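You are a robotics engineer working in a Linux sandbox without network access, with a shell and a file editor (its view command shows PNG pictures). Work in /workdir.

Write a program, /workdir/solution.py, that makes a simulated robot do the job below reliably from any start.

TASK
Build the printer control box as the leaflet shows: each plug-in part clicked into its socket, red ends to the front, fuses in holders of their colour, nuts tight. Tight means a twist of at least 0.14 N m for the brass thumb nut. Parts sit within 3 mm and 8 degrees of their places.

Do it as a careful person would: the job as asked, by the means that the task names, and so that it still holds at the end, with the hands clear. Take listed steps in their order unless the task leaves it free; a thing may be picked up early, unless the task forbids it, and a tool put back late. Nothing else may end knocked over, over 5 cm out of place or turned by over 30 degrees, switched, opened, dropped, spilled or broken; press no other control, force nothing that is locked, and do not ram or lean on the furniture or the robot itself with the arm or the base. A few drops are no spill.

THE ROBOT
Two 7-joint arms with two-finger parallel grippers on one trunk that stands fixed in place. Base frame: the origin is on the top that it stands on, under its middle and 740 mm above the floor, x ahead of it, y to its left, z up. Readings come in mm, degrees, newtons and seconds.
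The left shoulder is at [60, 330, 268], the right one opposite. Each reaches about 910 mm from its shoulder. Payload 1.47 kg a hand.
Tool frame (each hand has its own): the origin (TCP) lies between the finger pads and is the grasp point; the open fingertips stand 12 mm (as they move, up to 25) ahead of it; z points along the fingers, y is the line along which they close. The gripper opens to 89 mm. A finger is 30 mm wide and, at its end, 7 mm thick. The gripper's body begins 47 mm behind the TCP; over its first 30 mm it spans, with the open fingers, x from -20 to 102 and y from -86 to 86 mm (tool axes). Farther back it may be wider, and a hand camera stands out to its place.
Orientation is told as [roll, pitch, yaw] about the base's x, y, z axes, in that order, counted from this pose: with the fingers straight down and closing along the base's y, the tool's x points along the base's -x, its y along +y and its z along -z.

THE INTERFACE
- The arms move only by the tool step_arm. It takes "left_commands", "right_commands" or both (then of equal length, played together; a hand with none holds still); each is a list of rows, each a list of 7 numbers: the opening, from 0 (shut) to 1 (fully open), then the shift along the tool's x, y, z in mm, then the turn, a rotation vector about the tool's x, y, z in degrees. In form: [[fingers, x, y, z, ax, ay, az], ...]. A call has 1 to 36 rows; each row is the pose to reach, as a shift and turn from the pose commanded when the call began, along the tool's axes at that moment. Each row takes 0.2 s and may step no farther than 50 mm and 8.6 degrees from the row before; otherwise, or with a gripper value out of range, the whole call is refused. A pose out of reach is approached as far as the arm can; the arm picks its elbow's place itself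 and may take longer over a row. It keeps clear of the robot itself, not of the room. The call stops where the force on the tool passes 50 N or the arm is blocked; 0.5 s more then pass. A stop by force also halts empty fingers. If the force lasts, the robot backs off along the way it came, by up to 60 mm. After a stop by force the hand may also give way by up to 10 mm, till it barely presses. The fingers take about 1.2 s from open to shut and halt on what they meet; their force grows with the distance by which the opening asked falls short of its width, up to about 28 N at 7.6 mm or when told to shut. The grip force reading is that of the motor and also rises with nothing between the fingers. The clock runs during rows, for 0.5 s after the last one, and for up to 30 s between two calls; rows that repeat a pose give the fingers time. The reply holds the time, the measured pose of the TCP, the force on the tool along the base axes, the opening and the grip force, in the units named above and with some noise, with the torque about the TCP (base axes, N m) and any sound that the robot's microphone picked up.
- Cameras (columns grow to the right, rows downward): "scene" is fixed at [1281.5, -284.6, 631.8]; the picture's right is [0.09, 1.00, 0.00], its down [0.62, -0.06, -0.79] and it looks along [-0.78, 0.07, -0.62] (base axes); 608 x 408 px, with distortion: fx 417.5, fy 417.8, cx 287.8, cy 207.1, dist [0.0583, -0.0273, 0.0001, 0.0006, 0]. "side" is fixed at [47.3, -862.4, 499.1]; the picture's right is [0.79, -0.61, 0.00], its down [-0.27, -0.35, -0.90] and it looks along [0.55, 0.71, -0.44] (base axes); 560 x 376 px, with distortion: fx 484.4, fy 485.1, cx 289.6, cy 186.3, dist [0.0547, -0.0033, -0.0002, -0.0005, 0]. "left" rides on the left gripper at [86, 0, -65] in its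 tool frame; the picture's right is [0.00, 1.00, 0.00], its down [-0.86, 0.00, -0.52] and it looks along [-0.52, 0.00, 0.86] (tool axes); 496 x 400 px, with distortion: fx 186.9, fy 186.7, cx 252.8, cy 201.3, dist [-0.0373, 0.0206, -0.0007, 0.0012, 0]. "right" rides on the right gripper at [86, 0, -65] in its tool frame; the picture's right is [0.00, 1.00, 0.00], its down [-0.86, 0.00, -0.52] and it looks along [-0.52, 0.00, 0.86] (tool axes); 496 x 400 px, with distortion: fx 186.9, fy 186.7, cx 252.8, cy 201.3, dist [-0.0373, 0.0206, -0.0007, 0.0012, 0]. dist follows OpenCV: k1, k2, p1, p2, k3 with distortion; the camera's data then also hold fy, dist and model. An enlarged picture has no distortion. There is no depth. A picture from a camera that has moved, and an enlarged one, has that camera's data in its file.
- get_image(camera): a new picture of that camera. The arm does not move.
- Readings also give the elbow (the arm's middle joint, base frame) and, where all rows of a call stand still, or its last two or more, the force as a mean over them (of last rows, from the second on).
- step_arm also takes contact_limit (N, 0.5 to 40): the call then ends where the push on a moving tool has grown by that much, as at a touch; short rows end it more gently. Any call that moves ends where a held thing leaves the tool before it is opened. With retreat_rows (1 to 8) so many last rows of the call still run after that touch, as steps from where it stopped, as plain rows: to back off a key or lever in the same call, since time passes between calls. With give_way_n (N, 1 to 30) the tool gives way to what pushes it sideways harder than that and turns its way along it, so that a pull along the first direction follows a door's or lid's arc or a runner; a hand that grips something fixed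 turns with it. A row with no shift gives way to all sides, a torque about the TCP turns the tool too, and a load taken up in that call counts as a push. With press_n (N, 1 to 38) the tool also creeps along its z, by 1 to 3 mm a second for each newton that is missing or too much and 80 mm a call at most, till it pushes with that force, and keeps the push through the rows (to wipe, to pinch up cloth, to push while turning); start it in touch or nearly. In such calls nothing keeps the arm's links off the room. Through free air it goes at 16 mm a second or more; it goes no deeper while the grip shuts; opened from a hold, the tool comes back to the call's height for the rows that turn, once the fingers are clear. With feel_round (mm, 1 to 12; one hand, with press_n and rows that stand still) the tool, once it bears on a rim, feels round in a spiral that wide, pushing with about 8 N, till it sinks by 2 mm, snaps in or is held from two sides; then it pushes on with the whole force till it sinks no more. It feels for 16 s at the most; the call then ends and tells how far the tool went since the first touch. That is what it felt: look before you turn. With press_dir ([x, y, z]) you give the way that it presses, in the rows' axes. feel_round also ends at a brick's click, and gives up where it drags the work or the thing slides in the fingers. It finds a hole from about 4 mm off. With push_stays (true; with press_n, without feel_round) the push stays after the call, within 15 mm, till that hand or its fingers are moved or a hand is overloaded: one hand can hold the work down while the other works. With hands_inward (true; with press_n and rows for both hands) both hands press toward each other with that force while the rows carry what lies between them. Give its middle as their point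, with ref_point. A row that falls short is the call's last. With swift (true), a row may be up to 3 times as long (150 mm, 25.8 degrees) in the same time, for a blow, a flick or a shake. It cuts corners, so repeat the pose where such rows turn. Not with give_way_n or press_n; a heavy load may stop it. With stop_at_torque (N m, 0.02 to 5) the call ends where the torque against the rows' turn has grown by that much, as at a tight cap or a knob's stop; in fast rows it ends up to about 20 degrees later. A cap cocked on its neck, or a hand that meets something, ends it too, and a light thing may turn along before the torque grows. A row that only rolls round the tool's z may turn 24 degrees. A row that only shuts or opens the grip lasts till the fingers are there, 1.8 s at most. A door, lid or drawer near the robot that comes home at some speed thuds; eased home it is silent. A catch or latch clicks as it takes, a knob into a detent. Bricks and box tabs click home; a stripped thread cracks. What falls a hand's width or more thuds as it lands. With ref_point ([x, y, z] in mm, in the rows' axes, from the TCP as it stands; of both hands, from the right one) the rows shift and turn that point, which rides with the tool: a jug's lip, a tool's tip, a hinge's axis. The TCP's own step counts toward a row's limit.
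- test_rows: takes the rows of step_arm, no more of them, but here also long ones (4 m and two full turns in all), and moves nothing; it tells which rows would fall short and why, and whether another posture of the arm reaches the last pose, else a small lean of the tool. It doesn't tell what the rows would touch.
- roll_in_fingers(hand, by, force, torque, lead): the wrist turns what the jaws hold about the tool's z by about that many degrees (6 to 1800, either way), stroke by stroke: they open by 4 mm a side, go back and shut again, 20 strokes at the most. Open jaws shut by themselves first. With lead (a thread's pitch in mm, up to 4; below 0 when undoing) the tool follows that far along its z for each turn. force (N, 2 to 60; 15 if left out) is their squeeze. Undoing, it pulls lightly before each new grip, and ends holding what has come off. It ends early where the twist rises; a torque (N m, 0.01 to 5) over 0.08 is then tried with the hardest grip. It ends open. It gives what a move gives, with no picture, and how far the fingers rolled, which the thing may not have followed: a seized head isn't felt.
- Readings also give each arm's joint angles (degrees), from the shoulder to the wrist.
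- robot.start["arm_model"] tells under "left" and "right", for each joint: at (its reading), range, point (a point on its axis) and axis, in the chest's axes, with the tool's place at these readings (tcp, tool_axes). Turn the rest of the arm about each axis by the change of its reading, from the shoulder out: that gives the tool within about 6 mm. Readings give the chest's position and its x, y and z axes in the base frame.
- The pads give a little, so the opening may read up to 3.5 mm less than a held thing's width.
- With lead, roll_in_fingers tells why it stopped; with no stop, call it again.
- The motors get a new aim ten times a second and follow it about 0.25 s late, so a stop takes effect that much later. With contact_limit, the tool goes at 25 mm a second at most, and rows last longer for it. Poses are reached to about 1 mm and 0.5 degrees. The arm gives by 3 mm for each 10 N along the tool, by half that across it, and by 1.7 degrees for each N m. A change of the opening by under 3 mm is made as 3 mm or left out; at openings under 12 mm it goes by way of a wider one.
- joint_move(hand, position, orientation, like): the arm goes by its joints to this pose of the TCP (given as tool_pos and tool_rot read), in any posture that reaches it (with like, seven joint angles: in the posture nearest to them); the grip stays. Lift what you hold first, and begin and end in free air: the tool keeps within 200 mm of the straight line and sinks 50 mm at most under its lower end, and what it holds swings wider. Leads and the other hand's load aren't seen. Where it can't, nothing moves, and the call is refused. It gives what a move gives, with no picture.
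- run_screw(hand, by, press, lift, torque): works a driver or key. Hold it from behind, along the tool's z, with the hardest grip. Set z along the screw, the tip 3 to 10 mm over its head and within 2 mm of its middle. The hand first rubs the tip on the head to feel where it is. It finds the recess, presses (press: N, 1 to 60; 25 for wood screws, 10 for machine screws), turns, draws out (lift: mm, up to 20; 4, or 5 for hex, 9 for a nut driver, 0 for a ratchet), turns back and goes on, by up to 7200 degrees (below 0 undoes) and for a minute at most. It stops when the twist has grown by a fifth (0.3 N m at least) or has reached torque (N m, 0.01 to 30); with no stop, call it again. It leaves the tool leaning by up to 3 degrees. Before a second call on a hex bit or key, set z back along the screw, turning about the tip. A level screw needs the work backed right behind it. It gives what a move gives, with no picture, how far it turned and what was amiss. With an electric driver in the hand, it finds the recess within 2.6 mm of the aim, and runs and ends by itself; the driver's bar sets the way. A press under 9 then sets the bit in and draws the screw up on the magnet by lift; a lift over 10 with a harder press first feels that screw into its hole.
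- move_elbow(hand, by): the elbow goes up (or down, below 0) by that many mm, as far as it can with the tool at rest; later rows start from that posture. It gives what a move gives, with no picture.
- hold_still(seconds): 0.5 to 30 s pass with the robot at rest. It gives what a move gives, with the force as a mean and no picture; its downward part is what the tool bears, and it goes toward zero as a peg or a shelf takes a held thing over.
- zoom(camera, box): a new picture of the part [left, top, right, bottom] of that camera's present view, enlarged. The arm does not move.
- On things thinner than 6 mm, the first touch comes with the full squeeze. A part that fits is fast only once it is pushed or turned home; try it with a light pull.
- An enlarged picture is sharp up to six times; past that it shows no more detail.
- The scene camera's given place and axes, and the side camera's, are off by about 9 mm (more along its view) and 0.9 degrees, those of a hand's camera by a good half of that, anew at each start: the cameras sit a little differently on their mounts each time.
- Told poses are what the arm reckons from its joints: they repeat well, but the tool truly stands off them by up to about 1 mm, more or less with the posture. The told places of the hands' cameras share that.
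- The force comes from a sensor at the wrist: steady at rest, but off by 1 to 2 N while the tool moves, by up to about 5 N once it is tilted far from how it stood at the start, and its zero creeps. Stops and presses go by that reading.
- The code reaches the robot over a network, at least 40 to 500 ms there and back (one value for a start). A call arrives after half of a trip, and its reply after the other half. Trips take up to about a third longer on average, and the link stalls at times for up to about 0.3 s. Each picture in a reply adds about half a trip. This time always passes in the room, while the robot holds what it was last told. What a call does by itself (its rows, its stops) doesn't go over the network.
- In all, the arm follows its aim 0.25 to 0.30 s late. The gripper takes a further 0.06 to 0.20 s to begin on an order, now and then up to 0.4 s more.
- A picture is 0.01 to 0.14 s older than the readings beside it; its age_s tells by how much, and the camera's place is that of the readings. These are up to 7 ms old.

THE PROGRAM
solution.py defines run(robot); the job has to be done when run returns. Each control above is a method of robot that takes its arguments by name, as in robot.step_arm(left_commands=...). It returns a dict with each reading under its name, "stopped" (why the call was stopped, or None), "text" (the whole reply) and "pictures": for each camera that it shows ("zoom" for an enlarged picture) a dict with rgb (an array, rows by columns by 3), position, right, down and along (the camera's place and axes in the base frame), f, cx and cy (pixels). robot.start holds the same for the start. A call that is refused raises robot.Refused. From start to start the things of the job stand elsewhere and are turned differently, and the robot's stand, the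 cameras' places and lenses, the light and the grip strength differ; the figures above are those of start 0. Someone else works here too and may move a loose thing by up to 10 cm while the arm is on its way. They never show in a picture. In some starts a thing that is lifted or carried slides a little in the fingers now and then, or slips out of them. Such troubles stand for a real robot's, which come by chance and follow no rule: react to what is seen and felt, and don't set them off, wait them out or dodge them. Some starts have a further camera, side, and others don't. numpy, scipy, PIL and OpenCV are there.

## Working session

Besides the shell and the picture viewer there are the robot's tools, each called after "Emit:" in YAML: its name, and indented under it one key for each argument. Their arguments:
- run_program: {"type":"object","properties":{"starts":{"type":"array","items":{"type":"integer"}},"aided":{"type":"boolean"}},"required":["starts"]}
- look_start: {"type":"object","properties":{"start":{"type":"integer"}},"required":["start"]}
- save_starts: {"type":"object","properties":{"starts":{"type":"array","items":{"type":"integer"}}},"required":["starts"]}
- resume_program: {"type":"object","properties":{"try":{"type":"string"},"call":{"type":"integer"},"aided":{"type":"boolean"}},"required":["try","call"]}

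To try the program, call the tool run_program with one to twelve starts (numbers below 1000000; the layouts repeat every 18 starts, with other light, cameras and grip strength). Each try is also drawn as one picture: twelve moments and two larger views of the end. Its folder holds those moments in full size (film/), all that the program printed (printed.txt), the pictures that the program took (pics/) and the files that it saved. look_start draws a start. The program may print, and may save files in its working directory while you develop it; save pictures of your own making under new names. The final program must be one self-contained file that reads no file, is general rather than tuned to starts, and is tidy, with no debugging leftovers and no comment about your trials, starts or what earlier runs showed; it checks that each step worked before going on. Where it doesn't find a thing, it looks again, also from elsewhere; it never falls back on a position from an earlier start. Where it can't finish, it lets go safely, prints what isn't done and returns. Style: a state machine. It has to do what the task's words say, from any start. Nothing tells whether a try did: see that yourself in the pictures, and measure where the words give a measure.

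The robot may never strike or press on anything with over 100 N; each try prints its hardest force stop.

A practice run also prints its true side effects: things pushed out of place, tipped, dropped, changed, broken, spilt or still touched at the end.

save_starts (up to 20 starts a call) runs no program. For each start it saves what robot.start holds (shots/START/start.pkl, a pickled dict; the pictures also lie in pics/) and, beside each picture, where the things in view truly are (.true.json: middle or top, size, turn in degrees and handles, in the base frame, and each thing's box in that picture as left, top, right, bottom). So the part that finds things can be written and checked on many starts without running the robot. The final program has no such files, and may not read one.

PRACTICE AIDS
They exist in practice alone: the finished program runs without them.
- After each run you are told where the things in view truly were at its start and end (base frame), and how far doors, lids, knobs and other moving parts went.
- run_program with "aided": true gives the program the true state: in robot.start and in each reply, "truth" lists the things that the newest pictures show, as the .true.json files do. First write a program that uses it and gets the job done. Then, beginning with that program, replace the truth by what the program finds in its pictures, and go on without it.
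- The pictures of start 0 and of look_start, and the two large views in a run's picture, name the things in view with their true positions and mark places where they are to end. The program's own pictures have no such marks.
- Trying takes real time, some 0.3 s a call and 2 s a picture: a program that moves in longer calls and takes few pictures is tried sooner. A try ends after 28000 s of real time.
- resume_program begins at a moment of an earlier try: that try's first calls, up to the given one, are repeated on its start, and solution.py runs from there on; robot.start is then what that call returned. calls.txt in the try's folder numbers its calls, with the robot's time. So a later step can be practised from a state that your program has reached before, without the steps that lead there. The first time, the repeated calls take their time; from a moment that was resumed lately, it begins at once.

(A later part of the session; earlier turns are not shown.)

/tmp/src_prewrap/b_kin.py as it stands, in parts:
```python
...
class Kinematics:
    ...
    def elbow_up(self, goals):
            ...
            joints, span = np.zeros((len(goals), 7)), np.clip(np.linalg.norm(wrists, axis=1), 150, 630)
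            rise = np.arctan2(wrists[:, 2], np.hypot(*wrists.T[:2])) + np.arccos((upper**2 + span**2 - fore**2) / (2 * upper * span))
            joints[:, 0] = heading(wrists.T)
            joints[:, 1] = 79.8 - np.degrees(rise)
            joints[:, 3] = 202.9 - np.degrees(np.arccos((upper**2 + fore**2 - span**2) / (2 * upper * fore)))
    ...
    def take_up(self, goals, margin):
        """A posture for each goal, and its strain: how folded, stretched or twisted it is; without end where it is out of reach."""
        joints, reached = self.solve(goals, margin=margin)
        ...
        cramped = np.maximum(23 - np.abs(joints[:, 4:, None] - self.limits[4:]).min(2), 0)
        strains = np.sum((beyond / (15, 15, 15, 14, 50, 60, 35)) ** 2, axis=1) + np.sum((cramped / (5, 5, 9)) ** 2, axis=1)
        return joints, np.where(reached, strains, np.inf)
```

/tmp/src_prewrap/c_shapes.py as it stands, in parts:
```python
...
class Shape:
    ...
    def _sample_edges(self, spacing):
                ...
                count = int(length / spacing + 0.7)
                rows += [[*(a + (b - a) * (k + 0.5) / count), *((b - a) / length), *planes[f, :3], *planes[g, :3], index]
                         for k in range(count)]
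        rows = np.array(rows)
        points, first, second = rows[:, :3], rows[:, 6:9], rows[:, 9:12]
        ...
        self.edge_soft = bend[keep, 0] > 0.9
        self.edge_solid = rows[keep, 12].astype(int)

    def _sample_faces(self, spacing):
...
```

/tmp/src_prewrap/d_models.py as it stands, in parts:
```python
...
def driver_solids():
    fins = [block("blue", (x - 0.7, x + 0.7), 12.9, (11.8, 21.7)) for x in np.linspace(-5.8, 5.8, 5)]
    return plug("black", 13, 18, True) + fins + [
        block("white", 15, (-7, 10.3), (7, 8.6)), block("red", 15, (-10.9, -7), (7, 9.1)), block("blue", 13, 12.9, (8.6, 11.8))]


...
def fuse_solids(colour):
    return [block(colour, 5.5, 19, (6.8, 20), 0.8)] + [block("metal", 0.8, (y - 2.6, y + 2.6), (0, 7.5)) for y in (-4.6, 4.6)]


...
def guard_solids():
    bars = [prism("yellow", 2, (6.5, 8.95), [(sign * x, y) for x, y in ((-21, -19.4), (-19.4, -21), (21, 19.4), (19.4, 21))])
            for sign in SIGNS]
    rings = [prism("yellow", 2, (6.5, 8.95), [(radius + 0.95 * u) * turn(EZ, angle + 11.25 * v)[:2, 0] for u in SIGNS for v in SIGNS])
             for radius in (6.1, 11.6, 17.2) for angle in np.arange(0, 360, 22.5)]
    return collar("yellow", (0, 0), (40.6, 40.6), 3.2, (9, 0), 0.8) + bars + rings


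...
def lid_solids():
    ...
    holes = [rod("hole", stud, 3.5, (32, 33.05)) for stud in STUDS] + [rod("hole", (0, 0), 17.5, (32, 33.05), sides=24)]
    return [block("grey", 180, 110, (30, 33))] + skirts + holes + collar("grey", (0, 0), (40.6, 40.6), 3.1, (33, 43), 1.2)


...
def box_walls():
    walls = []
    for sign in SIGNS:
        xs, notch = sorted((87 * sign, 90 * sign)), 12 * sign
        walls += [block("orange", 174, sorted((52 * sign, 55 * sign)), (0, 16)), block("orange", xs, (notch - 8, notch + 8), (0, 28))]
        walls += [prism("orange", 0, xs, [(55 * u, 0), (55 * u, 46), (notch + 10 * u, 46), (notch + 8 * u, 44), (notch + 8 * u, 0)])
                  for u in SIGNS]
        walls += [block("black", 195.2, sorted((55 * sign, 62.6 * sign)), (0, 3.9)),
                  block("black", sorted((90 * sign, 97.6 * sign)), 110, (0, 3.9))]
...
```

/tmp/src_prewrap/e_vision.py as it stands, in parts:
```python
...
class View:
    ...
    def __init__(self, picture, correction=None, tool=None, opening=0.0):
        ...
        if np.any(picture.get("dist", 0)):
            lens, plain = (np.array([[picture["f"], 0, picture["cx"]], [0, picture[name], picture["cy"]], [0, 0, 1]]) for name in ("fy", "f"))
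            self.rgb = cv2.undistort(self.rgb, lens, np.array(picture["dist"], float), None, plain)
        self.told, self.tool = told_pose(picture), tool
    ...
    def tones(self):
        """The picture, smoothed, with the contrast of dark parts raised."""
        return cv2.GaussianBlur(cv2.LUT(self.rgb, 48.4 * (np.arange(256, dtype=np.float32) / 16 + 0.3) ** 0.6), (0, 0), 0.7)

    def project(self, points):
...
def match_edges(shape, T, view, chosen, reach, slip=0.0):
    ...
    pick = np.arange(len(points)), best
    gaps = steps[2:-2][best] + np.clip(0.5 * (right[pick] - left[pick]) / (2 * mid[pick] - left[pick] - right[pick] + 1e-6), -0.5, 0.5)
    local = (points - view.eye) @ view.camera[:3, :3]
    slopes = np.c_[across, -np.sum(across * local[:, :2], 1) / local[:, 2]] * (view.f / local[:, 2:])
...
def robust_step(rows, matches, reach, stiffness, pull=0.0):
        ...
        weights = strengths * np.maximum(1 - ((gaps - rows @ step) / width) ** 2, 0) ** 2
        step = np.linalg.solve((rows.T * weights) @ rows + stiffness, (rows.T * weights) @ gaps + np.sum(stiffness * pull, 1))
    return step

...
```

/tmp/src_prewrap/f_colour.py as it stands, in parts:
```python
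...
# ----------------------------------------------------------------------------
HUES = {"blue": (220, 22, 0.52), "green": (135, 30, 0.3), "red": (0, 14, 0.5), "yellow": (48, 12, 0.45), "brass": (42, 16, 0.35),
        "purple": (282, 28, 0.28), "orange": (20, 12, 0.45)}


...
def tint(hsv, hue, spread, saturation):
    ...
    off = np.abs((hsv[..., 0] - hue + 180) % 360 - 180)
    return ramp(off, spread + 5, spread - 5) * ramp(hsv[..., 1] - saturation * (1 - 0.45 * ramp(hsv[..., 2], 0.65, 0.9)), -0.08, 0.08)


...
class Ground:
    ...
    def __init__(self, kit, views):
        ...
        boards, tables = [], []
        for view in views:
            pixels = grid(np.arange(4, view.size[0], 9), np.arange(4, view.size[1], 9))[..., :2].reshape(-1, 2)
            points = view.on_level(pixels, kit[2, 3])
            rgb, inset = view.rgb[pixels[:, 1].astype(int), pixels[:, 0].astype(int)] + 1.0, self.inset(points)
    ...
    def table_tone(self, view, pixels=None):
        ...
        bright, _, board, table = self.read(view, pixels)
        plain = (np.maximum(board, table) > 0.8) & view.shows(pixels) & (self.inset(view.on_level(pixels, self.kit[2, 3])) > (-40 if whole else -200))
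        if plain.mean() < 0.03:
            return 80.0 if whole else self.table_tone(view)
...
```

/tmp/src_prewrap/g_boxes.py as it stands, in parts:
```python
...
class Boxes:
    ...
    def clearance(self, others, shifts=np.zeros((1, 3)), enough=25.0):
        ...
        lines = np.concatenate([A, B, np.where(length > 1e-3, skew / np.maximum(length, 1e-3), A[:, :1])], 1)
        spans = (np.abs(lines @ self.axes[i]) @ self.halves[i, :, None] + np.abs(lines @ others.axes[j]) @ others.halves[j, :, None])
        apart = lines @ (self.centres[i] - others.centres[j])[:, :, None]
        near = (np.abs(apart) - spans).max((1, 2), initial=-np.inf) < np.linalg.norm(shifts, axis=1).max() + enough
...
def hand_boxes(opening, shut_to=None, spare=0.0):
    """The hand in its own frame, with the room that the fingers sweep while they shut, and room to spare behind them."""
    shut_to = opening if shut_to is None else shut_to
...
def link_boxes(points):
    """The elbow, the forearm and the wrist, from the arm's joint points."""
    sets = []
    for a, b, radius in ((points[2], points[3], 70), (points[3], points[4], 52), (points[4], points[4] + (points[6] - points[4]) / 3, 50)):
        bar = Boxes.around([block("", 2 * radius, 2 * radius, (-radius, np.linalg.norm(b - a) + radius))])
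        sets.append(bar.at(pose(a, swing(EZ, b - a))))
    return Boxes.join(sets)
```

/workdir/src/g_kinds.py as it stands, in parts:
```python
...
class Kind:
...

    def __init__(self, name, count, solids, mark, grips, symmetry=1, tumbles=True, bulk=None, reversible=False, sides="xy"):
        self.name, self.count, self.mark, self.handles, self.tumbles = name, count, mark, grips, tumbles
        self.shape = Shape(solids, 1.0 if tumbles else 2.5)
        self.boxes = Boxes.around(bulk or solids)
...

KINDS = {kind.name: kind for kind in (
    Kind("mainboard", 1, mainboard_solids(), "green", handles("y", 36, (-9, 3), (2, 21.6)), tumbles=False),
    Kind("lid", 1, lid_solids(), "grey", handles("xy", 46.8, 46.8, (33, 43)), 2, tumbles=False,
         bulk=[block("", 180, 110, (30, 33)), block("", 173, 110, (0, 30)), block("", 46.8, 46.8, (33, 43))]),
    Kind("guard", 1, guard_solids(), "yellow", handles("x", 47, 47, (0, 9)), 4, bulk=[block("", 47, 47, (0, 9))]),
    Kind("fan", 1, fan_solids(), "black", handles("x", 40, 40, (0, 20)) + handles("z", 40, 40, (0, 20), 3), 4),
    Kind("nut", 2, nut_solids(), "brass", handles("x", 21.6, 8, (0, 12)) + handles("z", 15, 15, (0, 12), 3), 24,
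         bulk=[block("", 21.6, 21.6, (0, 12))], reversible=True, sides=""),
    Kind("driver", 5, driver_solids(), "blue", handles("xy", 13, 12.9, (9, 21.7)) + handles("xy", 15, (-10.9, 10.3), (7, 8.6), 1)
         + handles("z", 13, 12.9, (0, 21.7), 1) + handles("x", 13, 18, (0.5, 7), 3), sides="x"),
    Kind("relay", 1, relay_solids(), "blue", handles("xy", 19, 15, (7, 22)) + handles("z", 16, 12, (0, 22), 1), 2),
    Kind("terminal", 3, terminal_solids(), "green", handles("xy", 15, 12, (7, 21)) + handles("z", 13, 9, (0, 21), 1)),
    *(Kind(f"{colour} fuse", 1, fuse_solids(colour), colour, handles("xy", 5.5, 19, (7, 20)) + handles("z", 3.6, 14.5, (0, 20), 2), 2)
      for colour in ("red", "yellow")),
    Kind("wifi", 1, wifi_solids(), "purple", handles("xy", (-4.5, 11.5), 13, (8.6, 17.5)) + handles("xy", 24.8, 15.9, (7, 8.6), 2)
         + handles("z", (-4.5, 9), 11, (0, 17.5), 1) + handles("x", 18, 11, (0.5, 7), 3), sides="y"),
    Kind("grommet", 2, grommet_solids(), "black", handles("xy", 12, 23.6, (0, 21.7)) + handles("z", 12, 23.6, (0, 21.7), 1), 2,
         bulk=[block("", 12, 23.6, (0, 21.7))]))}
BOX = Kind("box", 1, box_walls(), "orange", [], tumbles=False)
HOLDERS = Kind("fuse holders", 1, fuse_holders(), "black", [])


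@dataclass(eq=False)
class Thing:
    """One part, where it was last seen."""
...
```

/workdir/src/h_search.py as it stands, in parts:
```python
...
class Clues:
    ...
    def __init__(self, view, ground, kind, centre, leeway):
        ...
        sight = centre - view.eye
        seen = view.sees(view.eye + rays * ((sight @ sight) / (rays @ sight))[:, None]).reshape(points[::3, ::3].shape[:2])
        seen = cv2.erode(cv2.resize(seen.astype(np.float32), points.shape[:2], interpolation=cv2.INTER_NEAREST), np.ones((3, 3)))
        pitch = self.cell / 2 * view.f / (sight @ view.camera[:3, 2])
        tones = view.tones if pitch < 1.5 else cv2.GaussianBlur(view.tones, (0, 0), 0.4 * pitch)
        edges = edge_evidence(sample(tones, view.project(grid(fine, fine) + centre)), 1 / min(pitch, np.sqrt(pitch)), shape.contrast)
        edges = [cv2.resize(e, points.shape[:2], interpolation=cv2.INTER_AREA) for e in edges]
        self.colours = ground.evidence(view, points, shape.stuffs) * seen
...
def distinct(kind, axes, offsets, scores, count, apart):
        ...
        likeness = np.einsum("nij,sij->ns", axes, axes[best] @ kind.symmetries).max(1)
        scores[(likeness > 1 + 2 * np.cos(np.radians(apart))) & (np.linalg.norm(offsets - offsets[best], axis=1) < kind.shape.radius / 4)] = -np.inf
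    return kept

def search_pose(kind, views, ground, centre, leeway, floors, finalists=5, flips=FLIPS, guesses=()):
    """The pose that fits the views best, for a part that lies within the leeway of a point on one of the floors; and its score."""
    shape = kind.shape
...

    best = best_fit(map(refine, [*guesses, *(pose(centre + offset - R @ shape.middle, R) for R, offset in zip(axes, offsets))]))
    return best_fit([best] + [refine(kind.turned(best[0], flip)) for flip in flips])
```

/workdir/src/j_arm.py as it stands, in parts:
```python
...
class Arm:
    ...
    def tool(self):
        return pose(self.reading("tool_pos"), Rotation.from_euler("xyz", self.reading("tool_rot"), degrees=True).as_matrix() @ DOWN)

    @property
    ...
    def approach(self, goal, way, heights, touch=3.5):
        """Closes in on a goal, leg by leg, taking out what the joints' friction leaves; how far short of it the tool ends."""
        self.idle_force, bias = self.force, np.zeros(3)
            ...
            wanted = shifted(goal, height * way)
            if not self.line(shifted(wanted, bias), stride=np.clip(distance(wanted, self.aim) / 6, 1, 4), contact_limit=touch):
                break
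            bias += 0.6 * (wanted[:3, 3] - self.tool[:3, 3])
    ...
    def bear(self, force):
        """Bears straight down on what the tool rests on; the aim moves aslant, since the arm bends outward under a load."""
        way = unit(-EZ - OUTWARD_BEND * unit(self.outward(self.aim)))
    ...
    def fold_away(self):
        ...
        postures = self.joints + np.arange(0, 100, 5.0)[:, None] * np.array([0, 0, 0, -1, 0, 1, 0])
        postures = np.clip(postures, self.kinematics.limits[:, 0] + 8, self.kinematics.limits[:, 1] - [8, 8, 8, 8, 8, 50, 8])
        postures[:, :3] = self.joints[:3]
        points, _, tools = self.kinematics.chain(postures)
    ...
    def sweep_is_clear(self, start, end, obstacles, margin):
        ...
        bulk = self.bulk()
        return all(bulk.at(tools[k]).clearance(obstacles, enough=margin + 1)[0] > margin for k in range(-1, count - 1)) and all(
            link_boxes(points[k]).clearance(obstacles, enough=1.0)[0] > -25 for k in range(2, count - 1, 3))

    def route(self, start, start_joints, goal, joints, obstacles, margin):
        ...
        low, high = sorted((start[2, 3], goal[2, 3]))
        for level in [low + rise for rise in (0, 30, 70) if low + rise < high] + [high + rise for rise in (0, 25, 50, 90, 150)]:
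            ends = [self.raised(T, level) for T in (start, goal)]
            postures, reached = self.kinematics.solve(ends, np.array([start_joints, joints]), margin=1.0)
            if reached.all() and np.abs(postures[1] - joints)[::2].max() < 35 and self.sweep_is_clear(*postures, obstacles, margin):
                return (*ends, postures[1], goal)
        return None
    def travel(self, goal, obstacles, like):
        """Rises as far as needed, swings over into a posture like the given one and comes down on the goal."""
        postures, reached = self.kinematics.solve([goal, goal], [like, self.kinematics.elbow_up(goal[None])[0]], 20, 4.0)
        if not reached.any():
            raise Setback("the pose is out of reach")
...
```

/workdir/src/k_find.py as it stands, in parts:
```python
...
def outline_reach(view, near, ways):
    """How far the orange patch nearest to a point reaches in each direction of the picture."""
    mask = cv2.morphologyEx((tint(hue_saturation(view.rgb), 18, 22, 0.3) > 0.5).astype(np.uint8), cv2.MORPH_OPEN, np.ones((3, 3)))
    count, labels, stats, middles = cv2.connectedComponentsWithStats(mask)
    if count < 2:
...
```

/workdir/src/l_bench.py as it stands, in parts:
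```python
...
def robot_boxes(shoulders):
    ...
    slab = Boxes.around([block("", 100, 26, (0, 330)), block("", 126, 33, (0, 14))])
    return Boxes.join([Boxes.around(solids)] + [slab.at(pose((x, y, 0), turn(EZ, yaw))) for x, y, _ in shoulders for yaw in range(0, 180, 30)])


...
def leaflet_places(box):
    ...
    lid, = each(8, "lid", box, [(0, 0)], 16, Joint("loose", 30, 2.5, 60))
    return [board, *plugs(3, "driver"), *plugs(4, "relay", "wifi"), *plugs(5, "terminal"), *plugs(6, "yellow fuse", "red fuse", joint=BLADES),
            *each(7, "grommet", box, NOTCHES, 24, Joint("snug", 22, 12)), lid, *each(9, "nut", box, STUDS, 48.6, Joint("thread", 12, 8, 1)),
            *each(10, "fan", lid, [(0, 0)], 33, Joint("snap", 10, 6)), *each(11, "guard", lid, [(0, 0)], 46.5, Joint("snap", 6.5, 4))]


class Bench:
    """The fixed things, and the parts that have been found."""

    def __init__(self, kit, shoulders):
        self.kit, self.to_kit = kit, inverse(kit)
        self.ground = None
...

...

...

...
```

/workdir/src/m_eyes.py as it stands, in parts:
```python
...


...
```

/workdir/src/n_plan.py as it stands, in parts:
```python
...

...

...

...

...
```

```bash
cd /workdir && PYTHONPATH=dev python3 - <<'EOF'
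from ed import sub
sub('src/b_kin.py',
'''            rise = np.arctan2(wrists[:, 2], np.hypot(*wrists.T[:2])) + np.arccos((upper**2 + span**2 - fore**2) / (2 * upper * span))
''','''            rise = np.arctan2(wrists[:, 2], np.hypot(*wrists.T[:2]))
            rise += np.arccos((upper**2 + span**2 - fore**2) / (2 * upper * span))
''',
'"""A posture for each goal, and its strain: how folded, stretched or twisted it is; without end where it is out of reach."""',
'"""A posture for each goal, and its strain: how folded, stretched or twisted it is; infinite if out of reach."""',
'''        strains = np.sum((beyond / (15, 15, 15, 14, 50, 60, 35)) ** 2, axis=1) + np.sum((cramped / (5, 5, 9)) ** 2, axis=1)
''','''        strains = np.sum((beyond / (15, 15, 15, 14, 50, 60, 35)) ** 2, 1) + np.sum((cramped / (5, 5, 9)) ** 2, 1)
''')
sub('src/c_shapes.py',
'''                rows += [[*(a + (b - a) * (k + 0.5) / count), *((b - a) / length), *planes[f, :3], *planes[g, :3], index]
                         for k in range(count)]
''','''                shared = [*((b - a) / length), *planes[f, :3], *planes[g, :3], index]
                rows += [[*(a + (b - a) * (k + 0.5) / count), *shared] for k in range(count)]
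''','''        self.edge_solid = rows[keep, 12].astype(int)
''','')
sub('src/d_models.py',
'''    return plug("black", 13, 18, True) + fins + [
        block("white", 15, (-7, 10.3), (7, 8.6)), block("red", 15, (-10.9, -7), (7, 9.1)), block("blue", 13, 12.9, (8.6, 11.8))]
''','''    board = [block("white", 15, (-7, 10.3), (7, 8.6)), block("red", 15, (-10.9, -7), (7, 9.1))]
    return plug("black", 13, 18, True) + fins + board + [block("blue", 13, 12.9, (8.6, 11.8))]
''',
'''    return [block(colour, 5.5, 19, (6.8, 20), 0.8)] + [block("metal", 0.8, (y - 2.6, y + 2.6), (0, 7.5)) for y in (-4.6, 4.6)]
''','''    blades = [block("metal", 0.8, (y - 2.6, y + 2.6), (0, 7.5)) for y in (-4.6, 4.6)]
    return [block(colour, 5.5, 19, (6.8, 20), 0.8)] + blades
''',
'''    bars = [prism("yellow", 2, (6.5, 8.95), [(sign * x, y) for x, y in ((-21, -19.4), (-19.4, -21), (21, 19.4), (19.4, 21))])
            for sign in SIGNS]
    rings = [prism("yellow", 2, (6.5, 8.95), [(radius + 0.95 * u) * turn(EZ, angle + 11.25 * v)[:2, 0] for u in SIGNS for v in SIGNS])
             for radius in (6.1, 11.6, 17.2) for angle in np.arange(0, 360, 22.5)]
    return collar("yellow", (0, 0), (40.6, 40.6), 3.2, (9, 0), 0.8) + bars + rings
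''','''    bars = [[(sign * x, y) for x, y in ((-21, -19.4), (-19.4, -21), (21, 19.4), (19.4, 21))] for sign in SIGNS]
    rings = [[(radius + 0.95 * u) * turn(EZ, angle + 11.25 * v)[:2, 0] for u in SIGNS for v in SIGNS]
             for radius in (6.1, 11.6, 17.2) for angle in np.arange(0, 360, 22.5)]
    grille = [prism("yellow", 2, (6.5, 8.95), outline) for outline in bars + rings]
    return collar("yellow", (0, 0), (40.6, 40.6), 3.2, (9, 0), 0.8) + grille
''',
'''    return [block("grey", 180, 110, (30, 33))] + skirts + holes + collar("grey", (0, 0), (40.6, 40.6), 3.1, (33, 43), 1.2)
''','''    fan_seat = collar("grey", (0, 0), (40.6, 40.6), 3.1, (33, 43), 1.2)
    return [block("grey", 180, 110, (30, 33))] + skirts + holes + fan_seat
''',
'''        walls += [prism("orange", 0, xs, [(55 * u, 0), (55 * u, 46), (notch + 10 * u, 46), (notch + 8 * u, 44), (notch + 8 * u, 0)])
                  for u in SIGNS]
''','''        for u in SIGNS:
            outline = [(55 * u, 0), (55 * u, 46), (notch + 10 * u, 46), (notch + 8 * u, 44), (notch + 8 * u, 0)]
            walls.append(prism("orange", 0, xs, outline))
''')
sub('src/e_vision.py',
'''            lens, plain = (np.array([[picture["f"], 0, picture["cx"]], [0, picture[name], picture["cy"]], [0, 0, 1]]) for name in ("fy", "f"))
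''','''            lens = np.array([[picture["f"], 0, picture["cx"]], [0, picture["fy"], picture["cy"]], [0, 0, 1]])
            plain = np.array([[picture["f"], 0, picture["cx"]], [0, picture["f"], picture["cy"]], [0, 0, 1]])
''',
'''        return cv2.GaussianBlur(cv2.LUT(self.rgb, 48.4 * (np.arange(256, dtype=np.float32) / 16 + 0.3) ** 0.6), (0, 0), 0.7)
''','''        curve = 48.4 * (np.arange(256, dtype=np.float32) / 16 + 0.3) ** 0.6
        return cv2.GaussianBlur(cv2.LUT(self.rgb, curve), (0, 0), 0.7)
''',
'''    gaps = steps[2:-2][best] + np.clip(0.5 * (right[pick] - left[pick]) / (2 * mid[pick] - left[pick] - right[pick] + 1e-6), -0.5, 0.5)
''','''    summit = 0.5 * (right[pick] - left[pick]) / (2 * mid[pick] - left[pick] - right[pick] + 1e-6)
    gaps = steps[2:-2][best] + np.clip(summit, -0.5, 0.5)
''',
'''        step = np.linalg.solve((rows.T * weights) @ rows + stiffness, (rows.T * weights) @ gaps + np.sum(stiffness * pull, 1))
''','''        weighted = rows.T * weights
        step = np.linalg.solve(weighted @ rows + stiffness, weighted @ gaps + np.sum(stiffness * pull, 1))
''')
sub('src/f_colour.py',
'''HUES = {"blue": (220, 22, 0.52), "green": (135, 30, 0.3), "red": (0, 14, 0.5), "yellow": (48, 12, 0.45), "brass": (42, 16, 0.35),
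        "purple": (282, 28, 0.28), "orange": (20, 12, 0.45)}
''','''# (hue, its spread, least saturation)
HUES = {"blue": (220, 22, 0.52), "green": (135, 30, 0.3), "red": (0, 14, 0.5), "yellow": (48, 12, 0.45),
        "brass": (42, 16, 0.35), "purple": (282, 28, 0.28), "orange": (20, 12, 0.45)}
''',
'''    return ramp(off, spread + 5, spread - 5) * ramp(hsv[..., 1] - saturation * (1 - 0.45 * ramp(hsv[..., 2], 0.65, 0.9)), -0.08, 0.08)
''','''    least = saturation * (1 - 0.45 * ramp(hsv[..., 2], 0.65, 0.9))
    return ramp(off, spread + 5, spread - 5) * ramp(hsv[..., 1] - least, -0.08, 0.08)
''',
'''        plain = (np.maximum(board, table) > 0.8) & view.shows(pixels) & (self.inset(view.on_level(pixels, self.kit[2, 3])) > (-40 if whole else -200))
''','''        near = self.inset(view.on_level(pixels, self.kit[2, 3])) > (-40 if whole else -200)
        plain = (np.maximum(board, table) > 0.8) & view.shows(pixels) & near
''')
sub('src/g_boxes.py',
'''        spans = (np.abs(lines @ self.axes[i]) @ self.halves[i, :, None] + np.abs(lines @ others.axes[j]) @ others.halves[j, :, None])
''','''        spans = sum(np.abs(lines @ boxes.axes[k]) @ boxes.halves[k, :, None] for boxes, k in ((self, i), (others, j)))
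''',
'"""The hand in its own frame, with the room that the fingers sweep while they shut, and room to spare behind them."""',
'"""The hand in its own frame, with the room that the shutting fingers sweep, and room to spare behind them."""',
'''    for sign in SIGNS:
        for width, thick, zs in ((2 * PAD_HALF_WIDTH, 7.2, (tip - 3, tip)), (32, 8.2, (tip - 17, tip - 3)), (32, 11, (tip - 42, tip - 17)),
                                 (20, 18, (tip - 42, tip - 27)), (34, 35, (tip - 62, tip - 42)), (34, 43, (-95, tip - 58))):
            solids.append(block("", width, sorted((sign * inner, sign * (outer + thick))), zs))
''','''    finger = ((2 * PAD_HALF_WIDTH, 7.2, (tip - 3, tip)), (32, 8.2, (tip - 17, tip - 3)), (32, 11, (tip - 42, tip - 17)),
              (20, 18, (tip - 42, tip - 27)), (34, 35, (tip - 62, tip - 42)), (34, 43, (-95, tip - 58)))
    for sign, (width, thickness, zs) in itertools.product(SIGNS, finger):
        solids.append(block("", width, sorted((sign * inner, sign * (outer + thickness))), zs))
''',
'''    sets = []
    for a, b, radius in ((points[2], points[3], 70), (points[3], points[4], 52), (points[4], points[4] + (points[6] - points[4]) / 3, 50)):
''','''    sets, wrist_end = [], points[4] + (points[6] - points[4]) / 3
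    for a, b, radius in ((points[2], points[3], 70), (points[3], points[4], 52), (points[4], wrist_end, 50)):
''')
s=open('src/g_kinds.py').read()
i=s.index('KINDS = {'); j=s.index('BOX = Kind')
s=s[:i]+'''KINDS = {kind.name: kind for kind in (
    Kind("mainboard", 1, mainboard_solids(), "green", handles("y", 36, (-9, 3), (2, 21.6)), tumbles=False),
    Kind("lid", 1, lid_solids(), "grey", handles("xy", 46.8, 46.8, (33, 43)), symmetry=2, tumbles=False,
         bulk=[block("", 180, 110, (30, 33)), block("", 173, 110, (0, 30)), block("", 46.8, 46.8, (33, 43))]),
    Kind("guard", 1, guard_solids(), "yellow", handles("x", 47, 47, (0, 9)), symmetry=4,
         bulk=[block("", 47, 47, (0, 9))]),
    Kind("fan", 1, fan_solids(), "black", handles("x", 40, 40, (0, 20)) + handles("z", 40, 40, (0, 20), 3), symmetry=4),
    Kind("nut", 2, nut_solids(), "brass", handles("x", 21.6, 8, (0, 12)) + handles("z", 15, 15, (0, 12), 3),
         symmetry=24, bulk=[block("", 21.6, 21.6, (0, 12))], reversible=True, sides=""),
    Kind("driver", 5, driver_solids(), "blue",
         handles("xy", 13, 12.9, (9, 21.7)) + handles("xy", 15, (-10.9, 10.3), (7, 8.6), 1)
         + handles("z", 13, 12.9, (0, 21.7), 1) + handles("x", 13, 18, (0.5, 7), 3), sides="x"),
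    Kind("relay", 1, relay_solids(), "blue",
         handles("xy", 19, 15, (7, 22)) + handles("z", 16, 12, (0, 22), 1), symmetry=2),
    Kind("terminal", 3, terminal_solids(), "green", handles("xy", 15, 12, (7, 21)) + handles("z", 13, 9, (0, 21), 1)),
    *(Kind(f"{colour} fuse", 1, fuse_solids(colour), colour,
           handles("xy", 5.5, 19, (7, 20)) + handles("z", 3.6, 14.5, (0, 20), 2), symmetry=2)
      for colour in ("red", "yellow")),
    Kind("wifi", 1, wifi_solids(), "purple",
         handles("xy", (-4.5, 11.5), 13, (8.6, 17.5)) + handles("xy", 24.8, 15.9, (7, 8.6), 2)
         + handles("z", (-4.5, 9), 11, (0, 17.5), 1) + handles("x", 18, 11, (0.5, 7), 3), sides="y"),
    Kind("grommet", 2, grommet_solids(), "black", handles("xy", 12, 23.6, (0, 21.7)) + handles("z", 12, 23.6, (0, 21.7), 1),
         symmetry=2, bulk=[block("", 12, 23.6, (0, 21.7))]))}
'''.replace('''"black", handles("xy", 12, 23.6, (0, 21.7)) + handles("z", 12, 23.6, (0, 21.7), 1),
         symmetry=2, bulk''','''"black",
         handles("xy", 12, 23.6, (0, 21.7)) + handles("z", 12, 23.6, (0, 21.7), 1), symmetry=2,
         bulk''')+s[j:]
open('src/g_kinds.py','w').write(s)
sub('src/g_kinds.py','''    def __init__(self, name, count, solids, mark, grips, symmetry=1, tumbles=True, bulk=None, reversible=False, sides="xy"):
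''','''    def __init__(self, name, count, solids, mark, grips,
                 symmetry=1, tumbles=True, bulk=None, reversible=False, sides="xy"):
''')
sub('src/h_search.py',
'''        seen = view.sees(view.eye + rays * ((sight @ sight) / (rays @ sight))[:, None]).reshape(points[::3, ::3].shape[:2])
        seen = cv2.erode(cv2.resize(seen.astype(np.float32), points.shape[:2], interpolation=cv2.INTER_NEAREST), np.ones((3, 3)))
''','''        seen = view.sees(view.eye + rays * ((sight @ sight) / (rays @ sight))[:, None])
        seen = seen.reshape(points[::3, ::3].shape[:2]).astype(np.float32)
        seen = cv2.erode(cv2.resize(seen, points.shape[:2], interpolation=cv2.INTER_NEAREST), np.ones((3, 3)))
''',
'''        edges = edge_evidence(sample(tones, view.project(grid(fine, fine) + centre)), 1 / min(pitch, np.sqrt(pitch)), shape.contrast)
''','''        flat = sample(tones, view.project(grid(fine, fine) + centre))
        edges = edge_evidence(flat, 1 / min(pitch, np.sqrt(pitch)), shape.contrast)
''',
'''        scores[(likeness > 1 + 2 * np.cos(np.radians(apart))) & (np.linalg.norm(offsets - offsets[best], axis=1) < kind.shape.radius / 4)] = -np.inf
''','''        close = np.linalg.norm(offsets - offsets[best], axis=1) < kind.shape.radius / 4
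        scores[close & (likeness > 1 + 2 * np.cos(np.radians(apart)))] = -np.inf
''',
'"""The pose that fits the views best, for a part that lies within the leeway of a point on one of the floors; and its score."""',
'"""The best-fitting pose of a part that lies within the leeway of a point, on one of the floors; and its score."""',
'''    best = best_fit(map(refine, [*guesses, *(pose(centre + offset - R @ shape.middle, R) for R, offset in zip(axes, offsets))]))
''','''    finds = [pose(centre + offset - R @ shape.middle, R) for R, offset in zip(axes, offsets)]
    best = best_fit(map(refine, [*guesses, *finds]))
''')
sub('src/j_arm.py',
'''        return pose(self.reading("tool_pos"), Rotation.from_euler("xyz", self.reading("tool_rot"), degrees=True).as_matrix() @ DOWN)
''','''        rotation = Rotation.from_euler("xyz", self.reading("tool_rot"), degrees=True)
        return pose(self.reading("tool_pos"), rotation.as_matrix() @ DOWN)
''',
'"""Closes in on a goal, leg by leg, taking out what the joints\' friction leaves; how far short of it the tool ends."""',
'"""Closes in on a goal leg by leg, taking out what the joints\' friction leaves; how far short the tool ends."""',
'"""Bears straight down on what the tool rests on; the aim moves aslant, since the arm bends outward under a load."""',
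'"""Bears straight down on what the tool rests on; the aim moves aslant, as the loaded arm bends outward."""',
'''            if not self.line(shifted(wanted, bias), stride=np.clip(distance(wanted, self.aim) / 6, 1, 4), contact_limit=touch):
''','''            stride = np.clip(distance(wanted, self.aim) / 6, 1, 4)
            if not self.line(shifted(wanted, bias), stride=stride, contact_limit=touch):
''',
'''        postures = np.clip(postures, self.kinematics.limits[:, 0] + 8, self.kinematics.limits[:, 1] - [8, 8, 8, 8, 8, 50, 8])
''','''        low, high = self.kinematics.limits.T
        postures = np.clip(postures, low + 8, high - [8, 8, 8, 8, 8, 50, 8])
''',
'''        return all(bulk.at(tools[k]).clearance(obstacles, enough=margin + 1)[0] > margin for k in range(-1, count - 1)) and all(
            link_boxes(points[k]).clearance(obstacles, enough=1.0)[0] > -25 for k in range(2, count - 1, 3))
''','''        hand_gaps = (bulk.at(tools[k]).clearance(obstacles, enough=margin + 1)[0] for k in range(-1, count - 1))
        link_gaps = (link_boxes(points[k]).clearance(obstacles, enough=1.0)[0] for k in range(2, count - 1, 3))
        return all(gap > margin for gap in hand_gaps) and all(gap > -25 for gap in link_gaps)
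''',
'''        for level in [low + rise for rise in (0, 30, 70) if low + rise < high] + [high + rise for rise in (0, 25, 50, 90, 150)]:
''','''        levels = [low + rise for rise in (0, 30, 70) if low + rise < high]
        for level in levels + [high + rise for rise in (0, 25, 50, 90, 150)]:
''',
'''            if reached.all() and np.abs(postures[1] - joints)[::2].max() < 35 and self.sweep_is_clear(*postures, obstacles, margin):
''','''            alike = np.abs(postures[1] - joints)[::2].max() < 35
            if reached.all() and alike and self.sweep_is_clear(*postures, obstacles, margin):
''',
'''        postures, reached = self.kinematics.solve([goal, goal], [like, self.kinematics.elbow_up(goal[None])[0]], 20, 4.0)
''','''        seeds = [like, self.kinematics.elbow_up(goal[None])[0]]
        postures, reached = self.kinematics.solve([goal, goal], seeds, rounds=20, margin=4.0)
''')
sub('src/k_find.py',
'''    mask = cv2.morphologyEx((tint(hue_saturation(view.rgb), 18, 22, 0.3) > 0.5).astype(np.uint8), cv2.MORPH_OPEN, np.ones((3, 3)))
''','''    orange = tint(hue_saturation(view.rgb), 18, 22, 0.3) > 0.5
    mask = cv2.morphologyEx(orange.astype(np.uint8), cv2.MORPH_OPEN, np.ones((3, 3)))
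''')
sub('src/l_bench.py',
'''    return Boxes.join([Boxes.around(solids)] + [slab.at(pose((x, y, 0), turn(EZ, yaw))) for x, y, _ in shoulders for yaw in range(0, 180, 30)])
''','''    columns = [slab.at(pose((x, y, 0), turn(EZ, yaw))) for x, y, _ in shoulders for yaw in range(0, 180, 30)]
    return Boxes.join([Boxes.around(solids)] + columns)
''',
'''    return [board, *plugs(3, "driver"), *plugs(4, "relay", "wifi"), *plugs(5, "terminal"), *plugs(6, "yellow fuse", "red fuse", joint=BLADES),
            *each(7, "grommet", box, NOTCHES, 24, Joint("snug", 22, 12)), lid, *each(9, "nut", box, STUDS, 48.6, Joint("thread", 12, 8, 1)),
            *each(10, "fan", lid, [(0, 0)], 33, Joint("snap", 10, 6)), *each(11, "guard", lid, [(0, 0)], 46.5, Joint("snap", 6.5, 4))]
''','''    return [board,
            *plugs(3, "driver"),
            *plugs(4, "relay", "wifi"),
            *plugs(5, "terminal"),
            *plugs(6, "yellow fuse", "red fuse", joint=BLADES),
            *each(7, "grommet", box, NOTCHES, 24, Joint("snug", 22, 12)),
            lid,
            *each(9, "nut", box, STUDS, 48.6, Joint("thread", 12, 8, 1)),
            *each(10, "fan", lid, [(0, 0)], 33, Joint("snap", 10, 6)),
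            *each(11, "guard", lid, [(0, 0)], 46.5, Joint("snap", 6.5, 4))]
''',
'''        self.floor = Boxes.around([block("", *BOARD.T, (-100, 0)), block("", 2400, 2400, (-300, -BOARD_THICKNESS))]).at(kit)
        self.fixtures = Boxes.join([Boxes.around(box_walls() + box_bosses() + fuse_holders() + [MAINBOARD_STAND]).at(kit), robot_boxes(shoulders)])
''','''        board, table = block("", *BOARD.T, (-100, 0)), block("", 2400, 2400, (-300, -BOARD_THICKNESS))
        self.floor = Boxes.around([board, table]).at(kit)
        on_board = Boxes.around(box_walls() + box_bosses() + fuse_holders() + [MAINBOARD_STAND]).at(kit)
        self.fixtures = Boxes.join([on_board, robot_boxes(shoulders)])
''',
'''        return Boxes.join([self.fixtures, self.leaflet] + [thing.boxes for thing in self.things if thing not in without])
''','''        parts = [thing.boxes for thing in self.things if thing not in without]
        return Boxes.join([self.fixtures, self.leaflet] + parts)
''',
'''        return Boxes.join([self.floor, self.beyond, self.standing(without)] + ([] if self.things else [self.unexplored]))
''','''        unknown = [] if self.things else [self.unexplored]
        return Boxes.join([self.floor, self.beyond, self.standing(without)] + unknown)
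''',
'''        for view in views:
            view.screens = Boxes.join([view.hand, self.standing(without), self.leaflet.grown(8), self.floor.grown(-3).only([0])])
''','''        screens = [self.standing(without), self.leaflet.grown(8), self.floor.grown(-3).only([0])]
        for view in views:
            view.screens = Boxes.join([view.hand] + screens)
''',
'''            return list(np.unique(np.maximum(point[2] - np.arange(0, min(kind.shape.radius, 30) + 6, 4.0), top + BOX_FLOOR[2])))
''','''            depths = np.arange(0, min(kind.shape.radius, 30) + 6, 4.0)
            return list(np.unique(np.maximum(point[2] - depths, top + BOX_FLOOR[2])))
''',
'''        return [top] if inset > reach else [top - BOARD_THICKNESS] if inset < -reach else list(top - np.arange(0, 13, 4.0))
''','''        if abs(inset) > reach:
            return [top if inset > 0 else top - BOARD_THICKNESS]
        return list(top - np.arange(0, 13, 4.0))
''',
'''            seen = view.shows(view.project(flat), 3) & (self.ground.inset(view.on_level(view.project(flat), self.kit[2, 3])) < -2)
''','''            pixels = view.project(flat)
            seen = view.shows(pixels, 3) & (self.ground.inset(view.on_level(pixels, self.kit[2, 3])) < -2)
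''','sample(view.smooth, view.project(flat))[..., 0] + 1','sample(view.smooth, pixels)[..., 0] + 1',
'''            middles, ways = lines[:, :1] + 1j * lines[:, 1:2] - complex(*points[0, 0, :2]), np.exp(1j * np.radians(lines[:, 2:]))
''','''            middles = lines[:, :1] + 1j * lines[:, 1:2] - complex(*points[0, 0, :2])
            ways = np.exp(1j * np.radians(lines[:, 2:]))
''',
'''                    shares[marks.index("black")] = np.maximum(shares[marks.index("black")], self.ground.roughness(view, points[window]))
''','''                    black = marks.index("black")
                    shares[black] = np.maximum(shares[black], self.ground.roughness(view, points[window]))
''',
'"""Points with their leeways at which to try for a part: where its mark shows most, then all over the half-built box."""',
'"""Points and leeways at which to try for a part: where its mark shows most, then all over the box."""',
'''                rivals = [Thing(kind, *search_pose(kind, chosen, self.ground, centre, leeway, self.floors(kind, centre, leeway), 3, ()))
                          for kind in kinds]
''','''                rivals = []
                for kind in kinds:
                    floors = self.floors(kind, centre, leeway)
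                    rivals.append(Thing(kind, *search_pose(kind, chosen, self.ground, centre, leeway, floors, 3, ())))
''',
'''                for thing in sorted(self.candidates(views, points, charts[mark], list(group)), key=lambda thing: -thing.score):
''','''                finds = self.candidates(views, points, charts[mark], list(group))
                for thing in sorted(finds, key=lambda thing: -thing.score):
''')
sub('src/m_eyes.py',
'''CALIBRATION_VIEWS = ((-130, 25, 0, 230), (-70, 45, 30, 230), (-10, 15, -5, 200), (20, 50, 40, 260), (70, 40, 15, 220), (130, 25, 0, 230))
''','''CALIBRATION_VIEWS = ((-130, 25, 0, 230), (-70, 45, 30, 230), (-10, 15, -5, 200),
                     (20, 50, 40, 260), (70, 40, 15, 220), (130, 25, 0, 230))
''',
'''               and link_boxes(self.arm.kinematics.chain(joints[k])[0][0]).clearance(obstacles, enough=1.0)[0] > -15 and suits(goals[k]))
''','''               and links_are_clear(self.arm.kinematics, joints[k], obstacles) and suits(goals[k]))
''',
'''            goals.append(pose(target + away * turn(EZ, bearing) @ turn(EY, -lean) @ EZ - axes @ CAMERA_MOUNT[:3, 3], axes))
''','''            eye = target + away * turn(EZ, bearing) @ turn(EY, -lean) @ EZ
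            goals.append(pose(eye - axes @ CAMERA_MOUNT[:3, 3], axes))
''',
'''            self.stand_to_see(apply(kit, (0, 0, 20)), away, partial(angle_apart, outward + bearing), ((lean, tilt, 0), (25, 0, 30)))
''','''            stances = ((lean, tilt, 0), (25, 0, 30))
            self.stand_to_see(apply(kit, (0, 0, 20)), away, partial(angle_apart, outward + bearing), stances)
''',
'''        tiles = lattice(*(low + (np.arange(count) + 0.5) * side / count for low, side, count in zip(area[0], size, counts)), (0,))
''','''        xs, ys = (low + (np.arange(count) + 0.5) * side / count for low, side, count in zip(area[0], size, counts))
        tiles = lattice(xs, ys, (0,))
''')
sub('src/g_boxes.py','''    return Boxes.join(sets)
''','''    return Boxes.join(sets)


def links_are_clear(kinematics, joints, obstacles):
    """The links are round, so the corners of their boxes may overlap an obstacle a little."""
    return link_boxes(kinematics.chain(joints)[0][0]).clearance(obstacles, enough=1.0)[0] > -15
''')
sub('src/n_plan.py',
'''        return pose((self.handle.low + self.handle.high) / 2 - fingertip(self.handle.width) * self.axes[:, 2], self.axes)
''','''        middle = (self.handle.low + self.handle.high) / 2
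        return pose(middle - fingertip(self.handle.width) * self.axes[:, 2], self.axes)
''',
'"""The shifts of the tool at which the pads hold enough of the handle and meet nothing else of the part; and their costs."""',
'"""The tool\'s shifts at which the pads hold enough of the handle and nothing else of the part; their costs."""',
'''        covered = ramp(np.minimum(PAD_HALF_WIDTH - np.abs(face[:, 0] - offsets[:, :1]), offsets[:, 2:] - face[:, 2]), 0.3, 2.3)
''','''        insets = np.minimum(PAD_HALF_WIDTH - np.abs(face[:, 0] - offsets[:, :1]), offsets[:, 2:] - face[:, 2])
        covered = ramp(insets, 0.3, 2.3)
''',
'''        return link_boxes(self.kinematics.chain(joints)[0][0]).clearance(Boxes.join([self.standing, self.bench.floor]), enough=1.0)[0] > -15
''','''        return links_are_clear(self.kinematics, joints, Boxes.join([self.standing, self.bench.floor]))
''',
'''            each += 6 * (hand_boxes(width, 0).at(tool).clearance(self.standing, shifts, 1.0) < 0)  # something else is between the pads
''','''            pinches_more = hand_boxes(width, 0).at(tool).clearance(self.standing, shifts, 1.0) < 0
            each += 6 * pinches_more
''',
'"""The targets of a goal to which the arm can bring the part with these grasps: each one\'s index, posture and cost."""',
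'"""Index, posture and cost of each target of a goal to which the arm can bring the part with these grasps."""',
'''            fits = len(grasps.choices[0]) and any(self.release_costs(grasps, target).min() < np.inf for target in samples)
            goal.known[grasps] = self.kinematics.take_up(goal.targets @ grasps.tool, 12.0) if fits else (None, goal.costs + np.inf)
''','''            if len(grasps.choices[0]) and any(self.release_costs(grasps, target).min() < np.inf for target in samples):
                goal.known[grasps] = self.kinematics.take_up(goal.targets @ grasps.tool, 12.0)
            else:
                goal.known[grasps] = None, goal.costs + np.inf
''',
'''        """The cheapest move from the start pose to one of the goals; a skew is a turn that the shutting fingers give the part.

        In foresight''','''        """The cheapest move from the start pose to one of the goals.

        A skew is a turn that the shutting fingers give the part.
        In foresight''',
'''            first, last = np.degrees(np.arccos(np.clip(-np.array([T[2, :3], goal.targets[0, 2, :3]]) @ alongs.T, -1, 1)))
            costs = (first / 33) ** 2 + 2 * last / goal.most_lean + 3 * (last / goal.most_lean) ** 4 + angle_between(skew, np.eye(3)) / 5
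            options += [(costs[k], grasps_of(self.kind)[k], T, goal) for k in np.nonzero((first < 78) & (last <= goal.most_lean + 1))[0]]
''','''            ups = np.array([T[2, :3], goal.targets[0, 2, :3]])
            first_leans, last_leans = np.degrees(np.arccos(np.clip(-ups @ alongs.T, -1, 1)))
            costs = (first_leans / 33) ** 2 + 2 * last_leans / goal.most_lean + 3 * (last_leans / goal.most_lean) ** 4
            costs += angle_between(skew, np.eye(3)) / 5
            allowed = (first_leans < 78) & (last_leans <= goal.most_lean + 1)
            options += [(costs[k], grasps_of(self.kind)[k], T, goal) for k in np.nonzero(allowed)[0]]
''',
'''                alike = np.abs(np.sum(tools[:, :3, 1:3] * mishap[:3, 1:3], 1)) > 0.92  # in the closing line, and in the fingers' line
                strains += alike[:, 0] * (2 + 2.5 * alike[:, 1])
''','''                shut_alike, point_alike = np.abs(np.sum(tools[:, :3, 1:3] * mishap[:3, 1:3], 1)).T > 0.92
                strains += shut_alike * (2 + 2.5 * point_alike)
''',
'''            for cost, k, end in itertools.islice((ending for ending in endings if taking.min() < np.inf and goal.suits(ending[1])), 25):
''','''            suitable = (ending for ending in endings if taking.min() < np.inf and goal.suits(ending[1]))
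            for cost, k, end in itertools.islice(suitable, 25):
''',
'''                if total.min() < np.inf and self.arm_is_clear(end) and self.can_reach(T @ grasp, posture) and self.can_reach(target @ grasp, end):
                    moves.append(Move(T, target, grasp, grasps.handle.width, openings[total.argmin()], base + cost + total.min(),
                                      (posture, end), goal.place))
''','''                fits = total.min() < np.inf and self.arm_is_clear(end)
                if fits and self.can_reach(T @ grasp, posture) and self.can_reach(target @ grasp, end):
                    moves.append(Move(T, target, grasp, grasps.handle.width, openings[total.argmin()],
                                      base + cost + total.min(), (posture, end), goal.place))
''',
'''        return self.kinematics.solve([shifted(tool, outward + rise * way_out(tool)) for rise in (0, HOVER)], posture)[1].all()
''','''        goals = [shifted(tool, outward + rise * way_out(tool)) for rise in (0, HOVER)]
        return self.kinematics.solve(goals, posture)[1].all()
''',
'''        points = apply(self.bench.kit, lattice(*(np.arange(low + inset, high - inset, 10.0) for low, high in BOARD.T), (0,)))
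''','''        xs, ys = (np.arange(low + inset, high - inset, 10.0) for low, high in BOARD.T)
        points = apply(self.bench.kit, lattice(xs, ys, (0,)))
''',
'''        costs = np.where(room > 10, 40 / np.clip(room, 10, 50) + (np.maximum(np.abs(reach - 470) - 110, 0) / 70) ** 2, np.inf)
''','''        awkward = (np.maximum(np.abs(reach - 470) - 110, 0) / 70) ** 2
        costs = np.where(room > 10, 40 / np.clip(room, 10, 50) + awkward, np.inf)
''',
'"""For each of these sides, the goal of lying on a free spot with it up, so that one of the later goals is a move away."""',
'"""For each side, the goal of lying on a free spot with that side up, a move away from one of the later goals."""',
'"""The move, ended on a free spot instead: with the part lying as it lay, or else with the fingers straight down."""',
'"""The move, ended on a free spot instead: with the part lying as it lay, or else with the fingers upright."""',
'''                if strains[k] < np.inf and hand.at(tools[k]).clearance(self.standing)[0] > 4 and self.arm_is_clear(ends[k]):
''','''                fits = strains[k] < np.inf and hand.at(tools[k]).clearance(self.standing)[0] > 4
                if fits and self.arm_is_clear(ends[k]):
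''',
'''            up = self.kind.settled(side)
''','''            if side @ start[2, :3] <= 0.5:
                break
            up = self.kind.settled(side)
''',
'move = side @ start[2, :3] > 0.5 and self.search(','move = self.search(')
sub('src/o_hands.py',
'''WIGGLE = np.array([min(k / 12, 1, (22 - k) / 3) * turn(EZ, 45 * k) @ EX for k in range(1, 23)])  # a spiral out and back in
''','''SPIRAL = np.array([min(k / 12, 1, (22 - k) / 3) * turn(EZ, 45 * k) @ EX for k in range(1, 23)])  # out and back in
''','radius * WIGGLE','radius * SPIRAL',
'''        found, edges = fit_edges(thing.kind.shape, thing.pose, [view], (8,) + REACHES, doubts(thing.pose, WORLD, shifts, turns), thing.pose)
''','''        prior = doubts(thing.pose, WORLD, shifts, turns)
        found, edges = fit_edges(thing.kind.shape, thing.pose, [view], (8,) + REACHES, prior, thing.pose)
''',
'''        out = way_out(tool)
        top = np.max((thing.corners - apply(tool, fingertip(move.opening) * EZ)) @ out) + PAD_HALF_WIDTH * abs(tool[2, 0])
''','''        out, tips = way_out(tool), apply(tool, fingertip(move.opening) * EZ)
        top = np.max((thing.corners - tips) @ out) + PAD_HALF_WIDTH * abs(tool[2, 0])
''',
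'''            found, score = fit_edges(thing.kind.shape, T, [view], (8, 6) + REACHES, doubts(T, view.tool, (2, 2, sag), (0.3, 8, 0.3)), T)
''','''            prior = doubts(T, view.tool, (2, 2, sag), (0.3, 8, 0.3))
            found, score = fit_edges(thing.kind.shape, T, [view], (8, 6) + REACHES, prior, T)
''',
'''        fits = [fit(shifted(pads @ pose(axes=turn(EY, tilt)) @ inverse(pads) @ expected, slide), 3, 0.08) for slide in SLIDES for tilt in TILTS]
''','''        tilted = [pads @ pose(axes=turn(EY, tilt)) @ inverse(pads) @ expected for tilt in TILTS]
        fits = [fit(shifted(T, slide), 3, 0.08) for slide in SLIDES for T in tilted]
''')
sub('src/p_job.py',
'''        ranks = {(place, thing): (min(distance(thing.pose, place.pose), 25), self.setbacks[thing] // 2, tilt_of(thing.pose) > 30, -thing.score)
''','''        ranks = {(place, thing): (min(distance(thing.pose, place.pose), 25), self.setbacks[thing] // 2,
                                  tilt_of(thing.pose) > 30, -thing.score)
''',
'''        if thing.score < FOUND or any(distance(found, twin.pose) < 8 for twin in bench.of_kind(thing.kind) if twin is not thing):
''','''        twins = [twin for twin in bench.of_kind(thing.kind) if twin is not thing]
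        if thing.score < FOUND or any(distance(found, twin.pose) < 8 for twin in twins):
''',
'''        self.move = Planner(self.arm.kinematics, self.bench, self.thing).put_back(self.move, self.hands.grasp, self.arm.joints)
''','''        planner = Planner(self.arm.kinematics, self.bench, self.thing)
        self.move = planner.put_back(self.move, self.hands.grasp, self.arm.joints)
''')
EOF
python3 dev/wrap.py apply | awk '/^[a-z]_[a-z]*\.py:?$/{if($0!=last)print; last=$0; next}{print}'; python3 dev/build.py dev/trace.py; python3 dev/lint.py
```

```text
d_models.py:
        walls += [block("orange", 174, sorted((52 * sign, 55 * sign)), (0, 16)),
                  block("orange", xs, (notch - 8, notch + 8), (0, 28))]
h_search.py:
    xx, yy, xy = (cv2.GaussianBlur(np.einsum("ijk,ijk->ij", a, b), (0, 0), 1.0)
                  for a, b in ((gx, gx), (gy, gy), (gx, gy)))
        scores = np.hstack([sum(clue.rate(axes, offsets, some, stage) for clue in clues)
                            for some in np.array_split(shifts, len(shifts) // 250 + 1)])
j_arm.py:
            rows = [[float(v) for v in (self.opening / FULL_OPENING, *s[:3, 3], *turn_vector(s[:3, :3]))]
                    for s in steps]
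                self.call("joint_move", hand=self.side, position=goal[:3, 3].tolist(), orientation=rotation.tolist(),
                          like=joints.tolist())
k_find.py:
        rows = np.vstack([np.hstack([pose_rows(m, kit), -pose_rows(m, view.camera)])
                          for m, view in zip(matches, telling)])
l_bench.py:
        return min((thing.kind.turned(self.pose, axes) for axes in thing.kind.symmetries),
                   key=partial(angle_between, thing.pose))
        return [Place(step, name + f" {k + 1}" * (len(spots) > 1), KINDS[name], host, (*spot, z), joint)
                for k, spot in enumerate(spots)]
        return [place for place in holders
                if all(np.linalg.norm(thing.middle - apply(place.pose, 10 * EZ)) > 9 for thing in self.things)]
            return sum(weight * ndimage.map_coordinates(paper, [at.imag, at.real], order=0).mean(1)
                       for at, weight in cells)
        mistakes = sum(old.kind is thing.kind and np.linalg.norm(old.middle - thing.middle) < 12
                       for old in self.mistaken)
m_eyes.py:
            return sum(weight * max(80 - angle_apart(bearing, used), 0)
                       for used, weight in zip(bearings[::-1], (1.5, 0.6, 0.6)))
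n_plan.py:
            endings = sorted((cost + 0.002 * np.abs(end - posture).max(), k, end)
                             for k, end, cost in self.endings(goal, grasps, most_strain))
        return [Goal(group, np.zeros(len(group)), place.joint.most_lean, place)
                for group in np.split(targets, len(self.kind.tops))]
p_job.py:
            found, thing.score = search_pose(thing.kind, views, bench.ground, thing.middle, leeway, floors,
                                             guesses=guesses)
        gaps = {other: other.boxes.clearance(thing.boxes, enough=60.0)[0]
                for other in self.bench.loose() if other is not thing}
=== MANUAL
n_plan.py
        """For each side, the goal of lying on a free spot with that side up, a move away from one of the later goals."""
2508 lines; >120: 1 >130: 0 >140: 0 max 121 triple blanks 0
```

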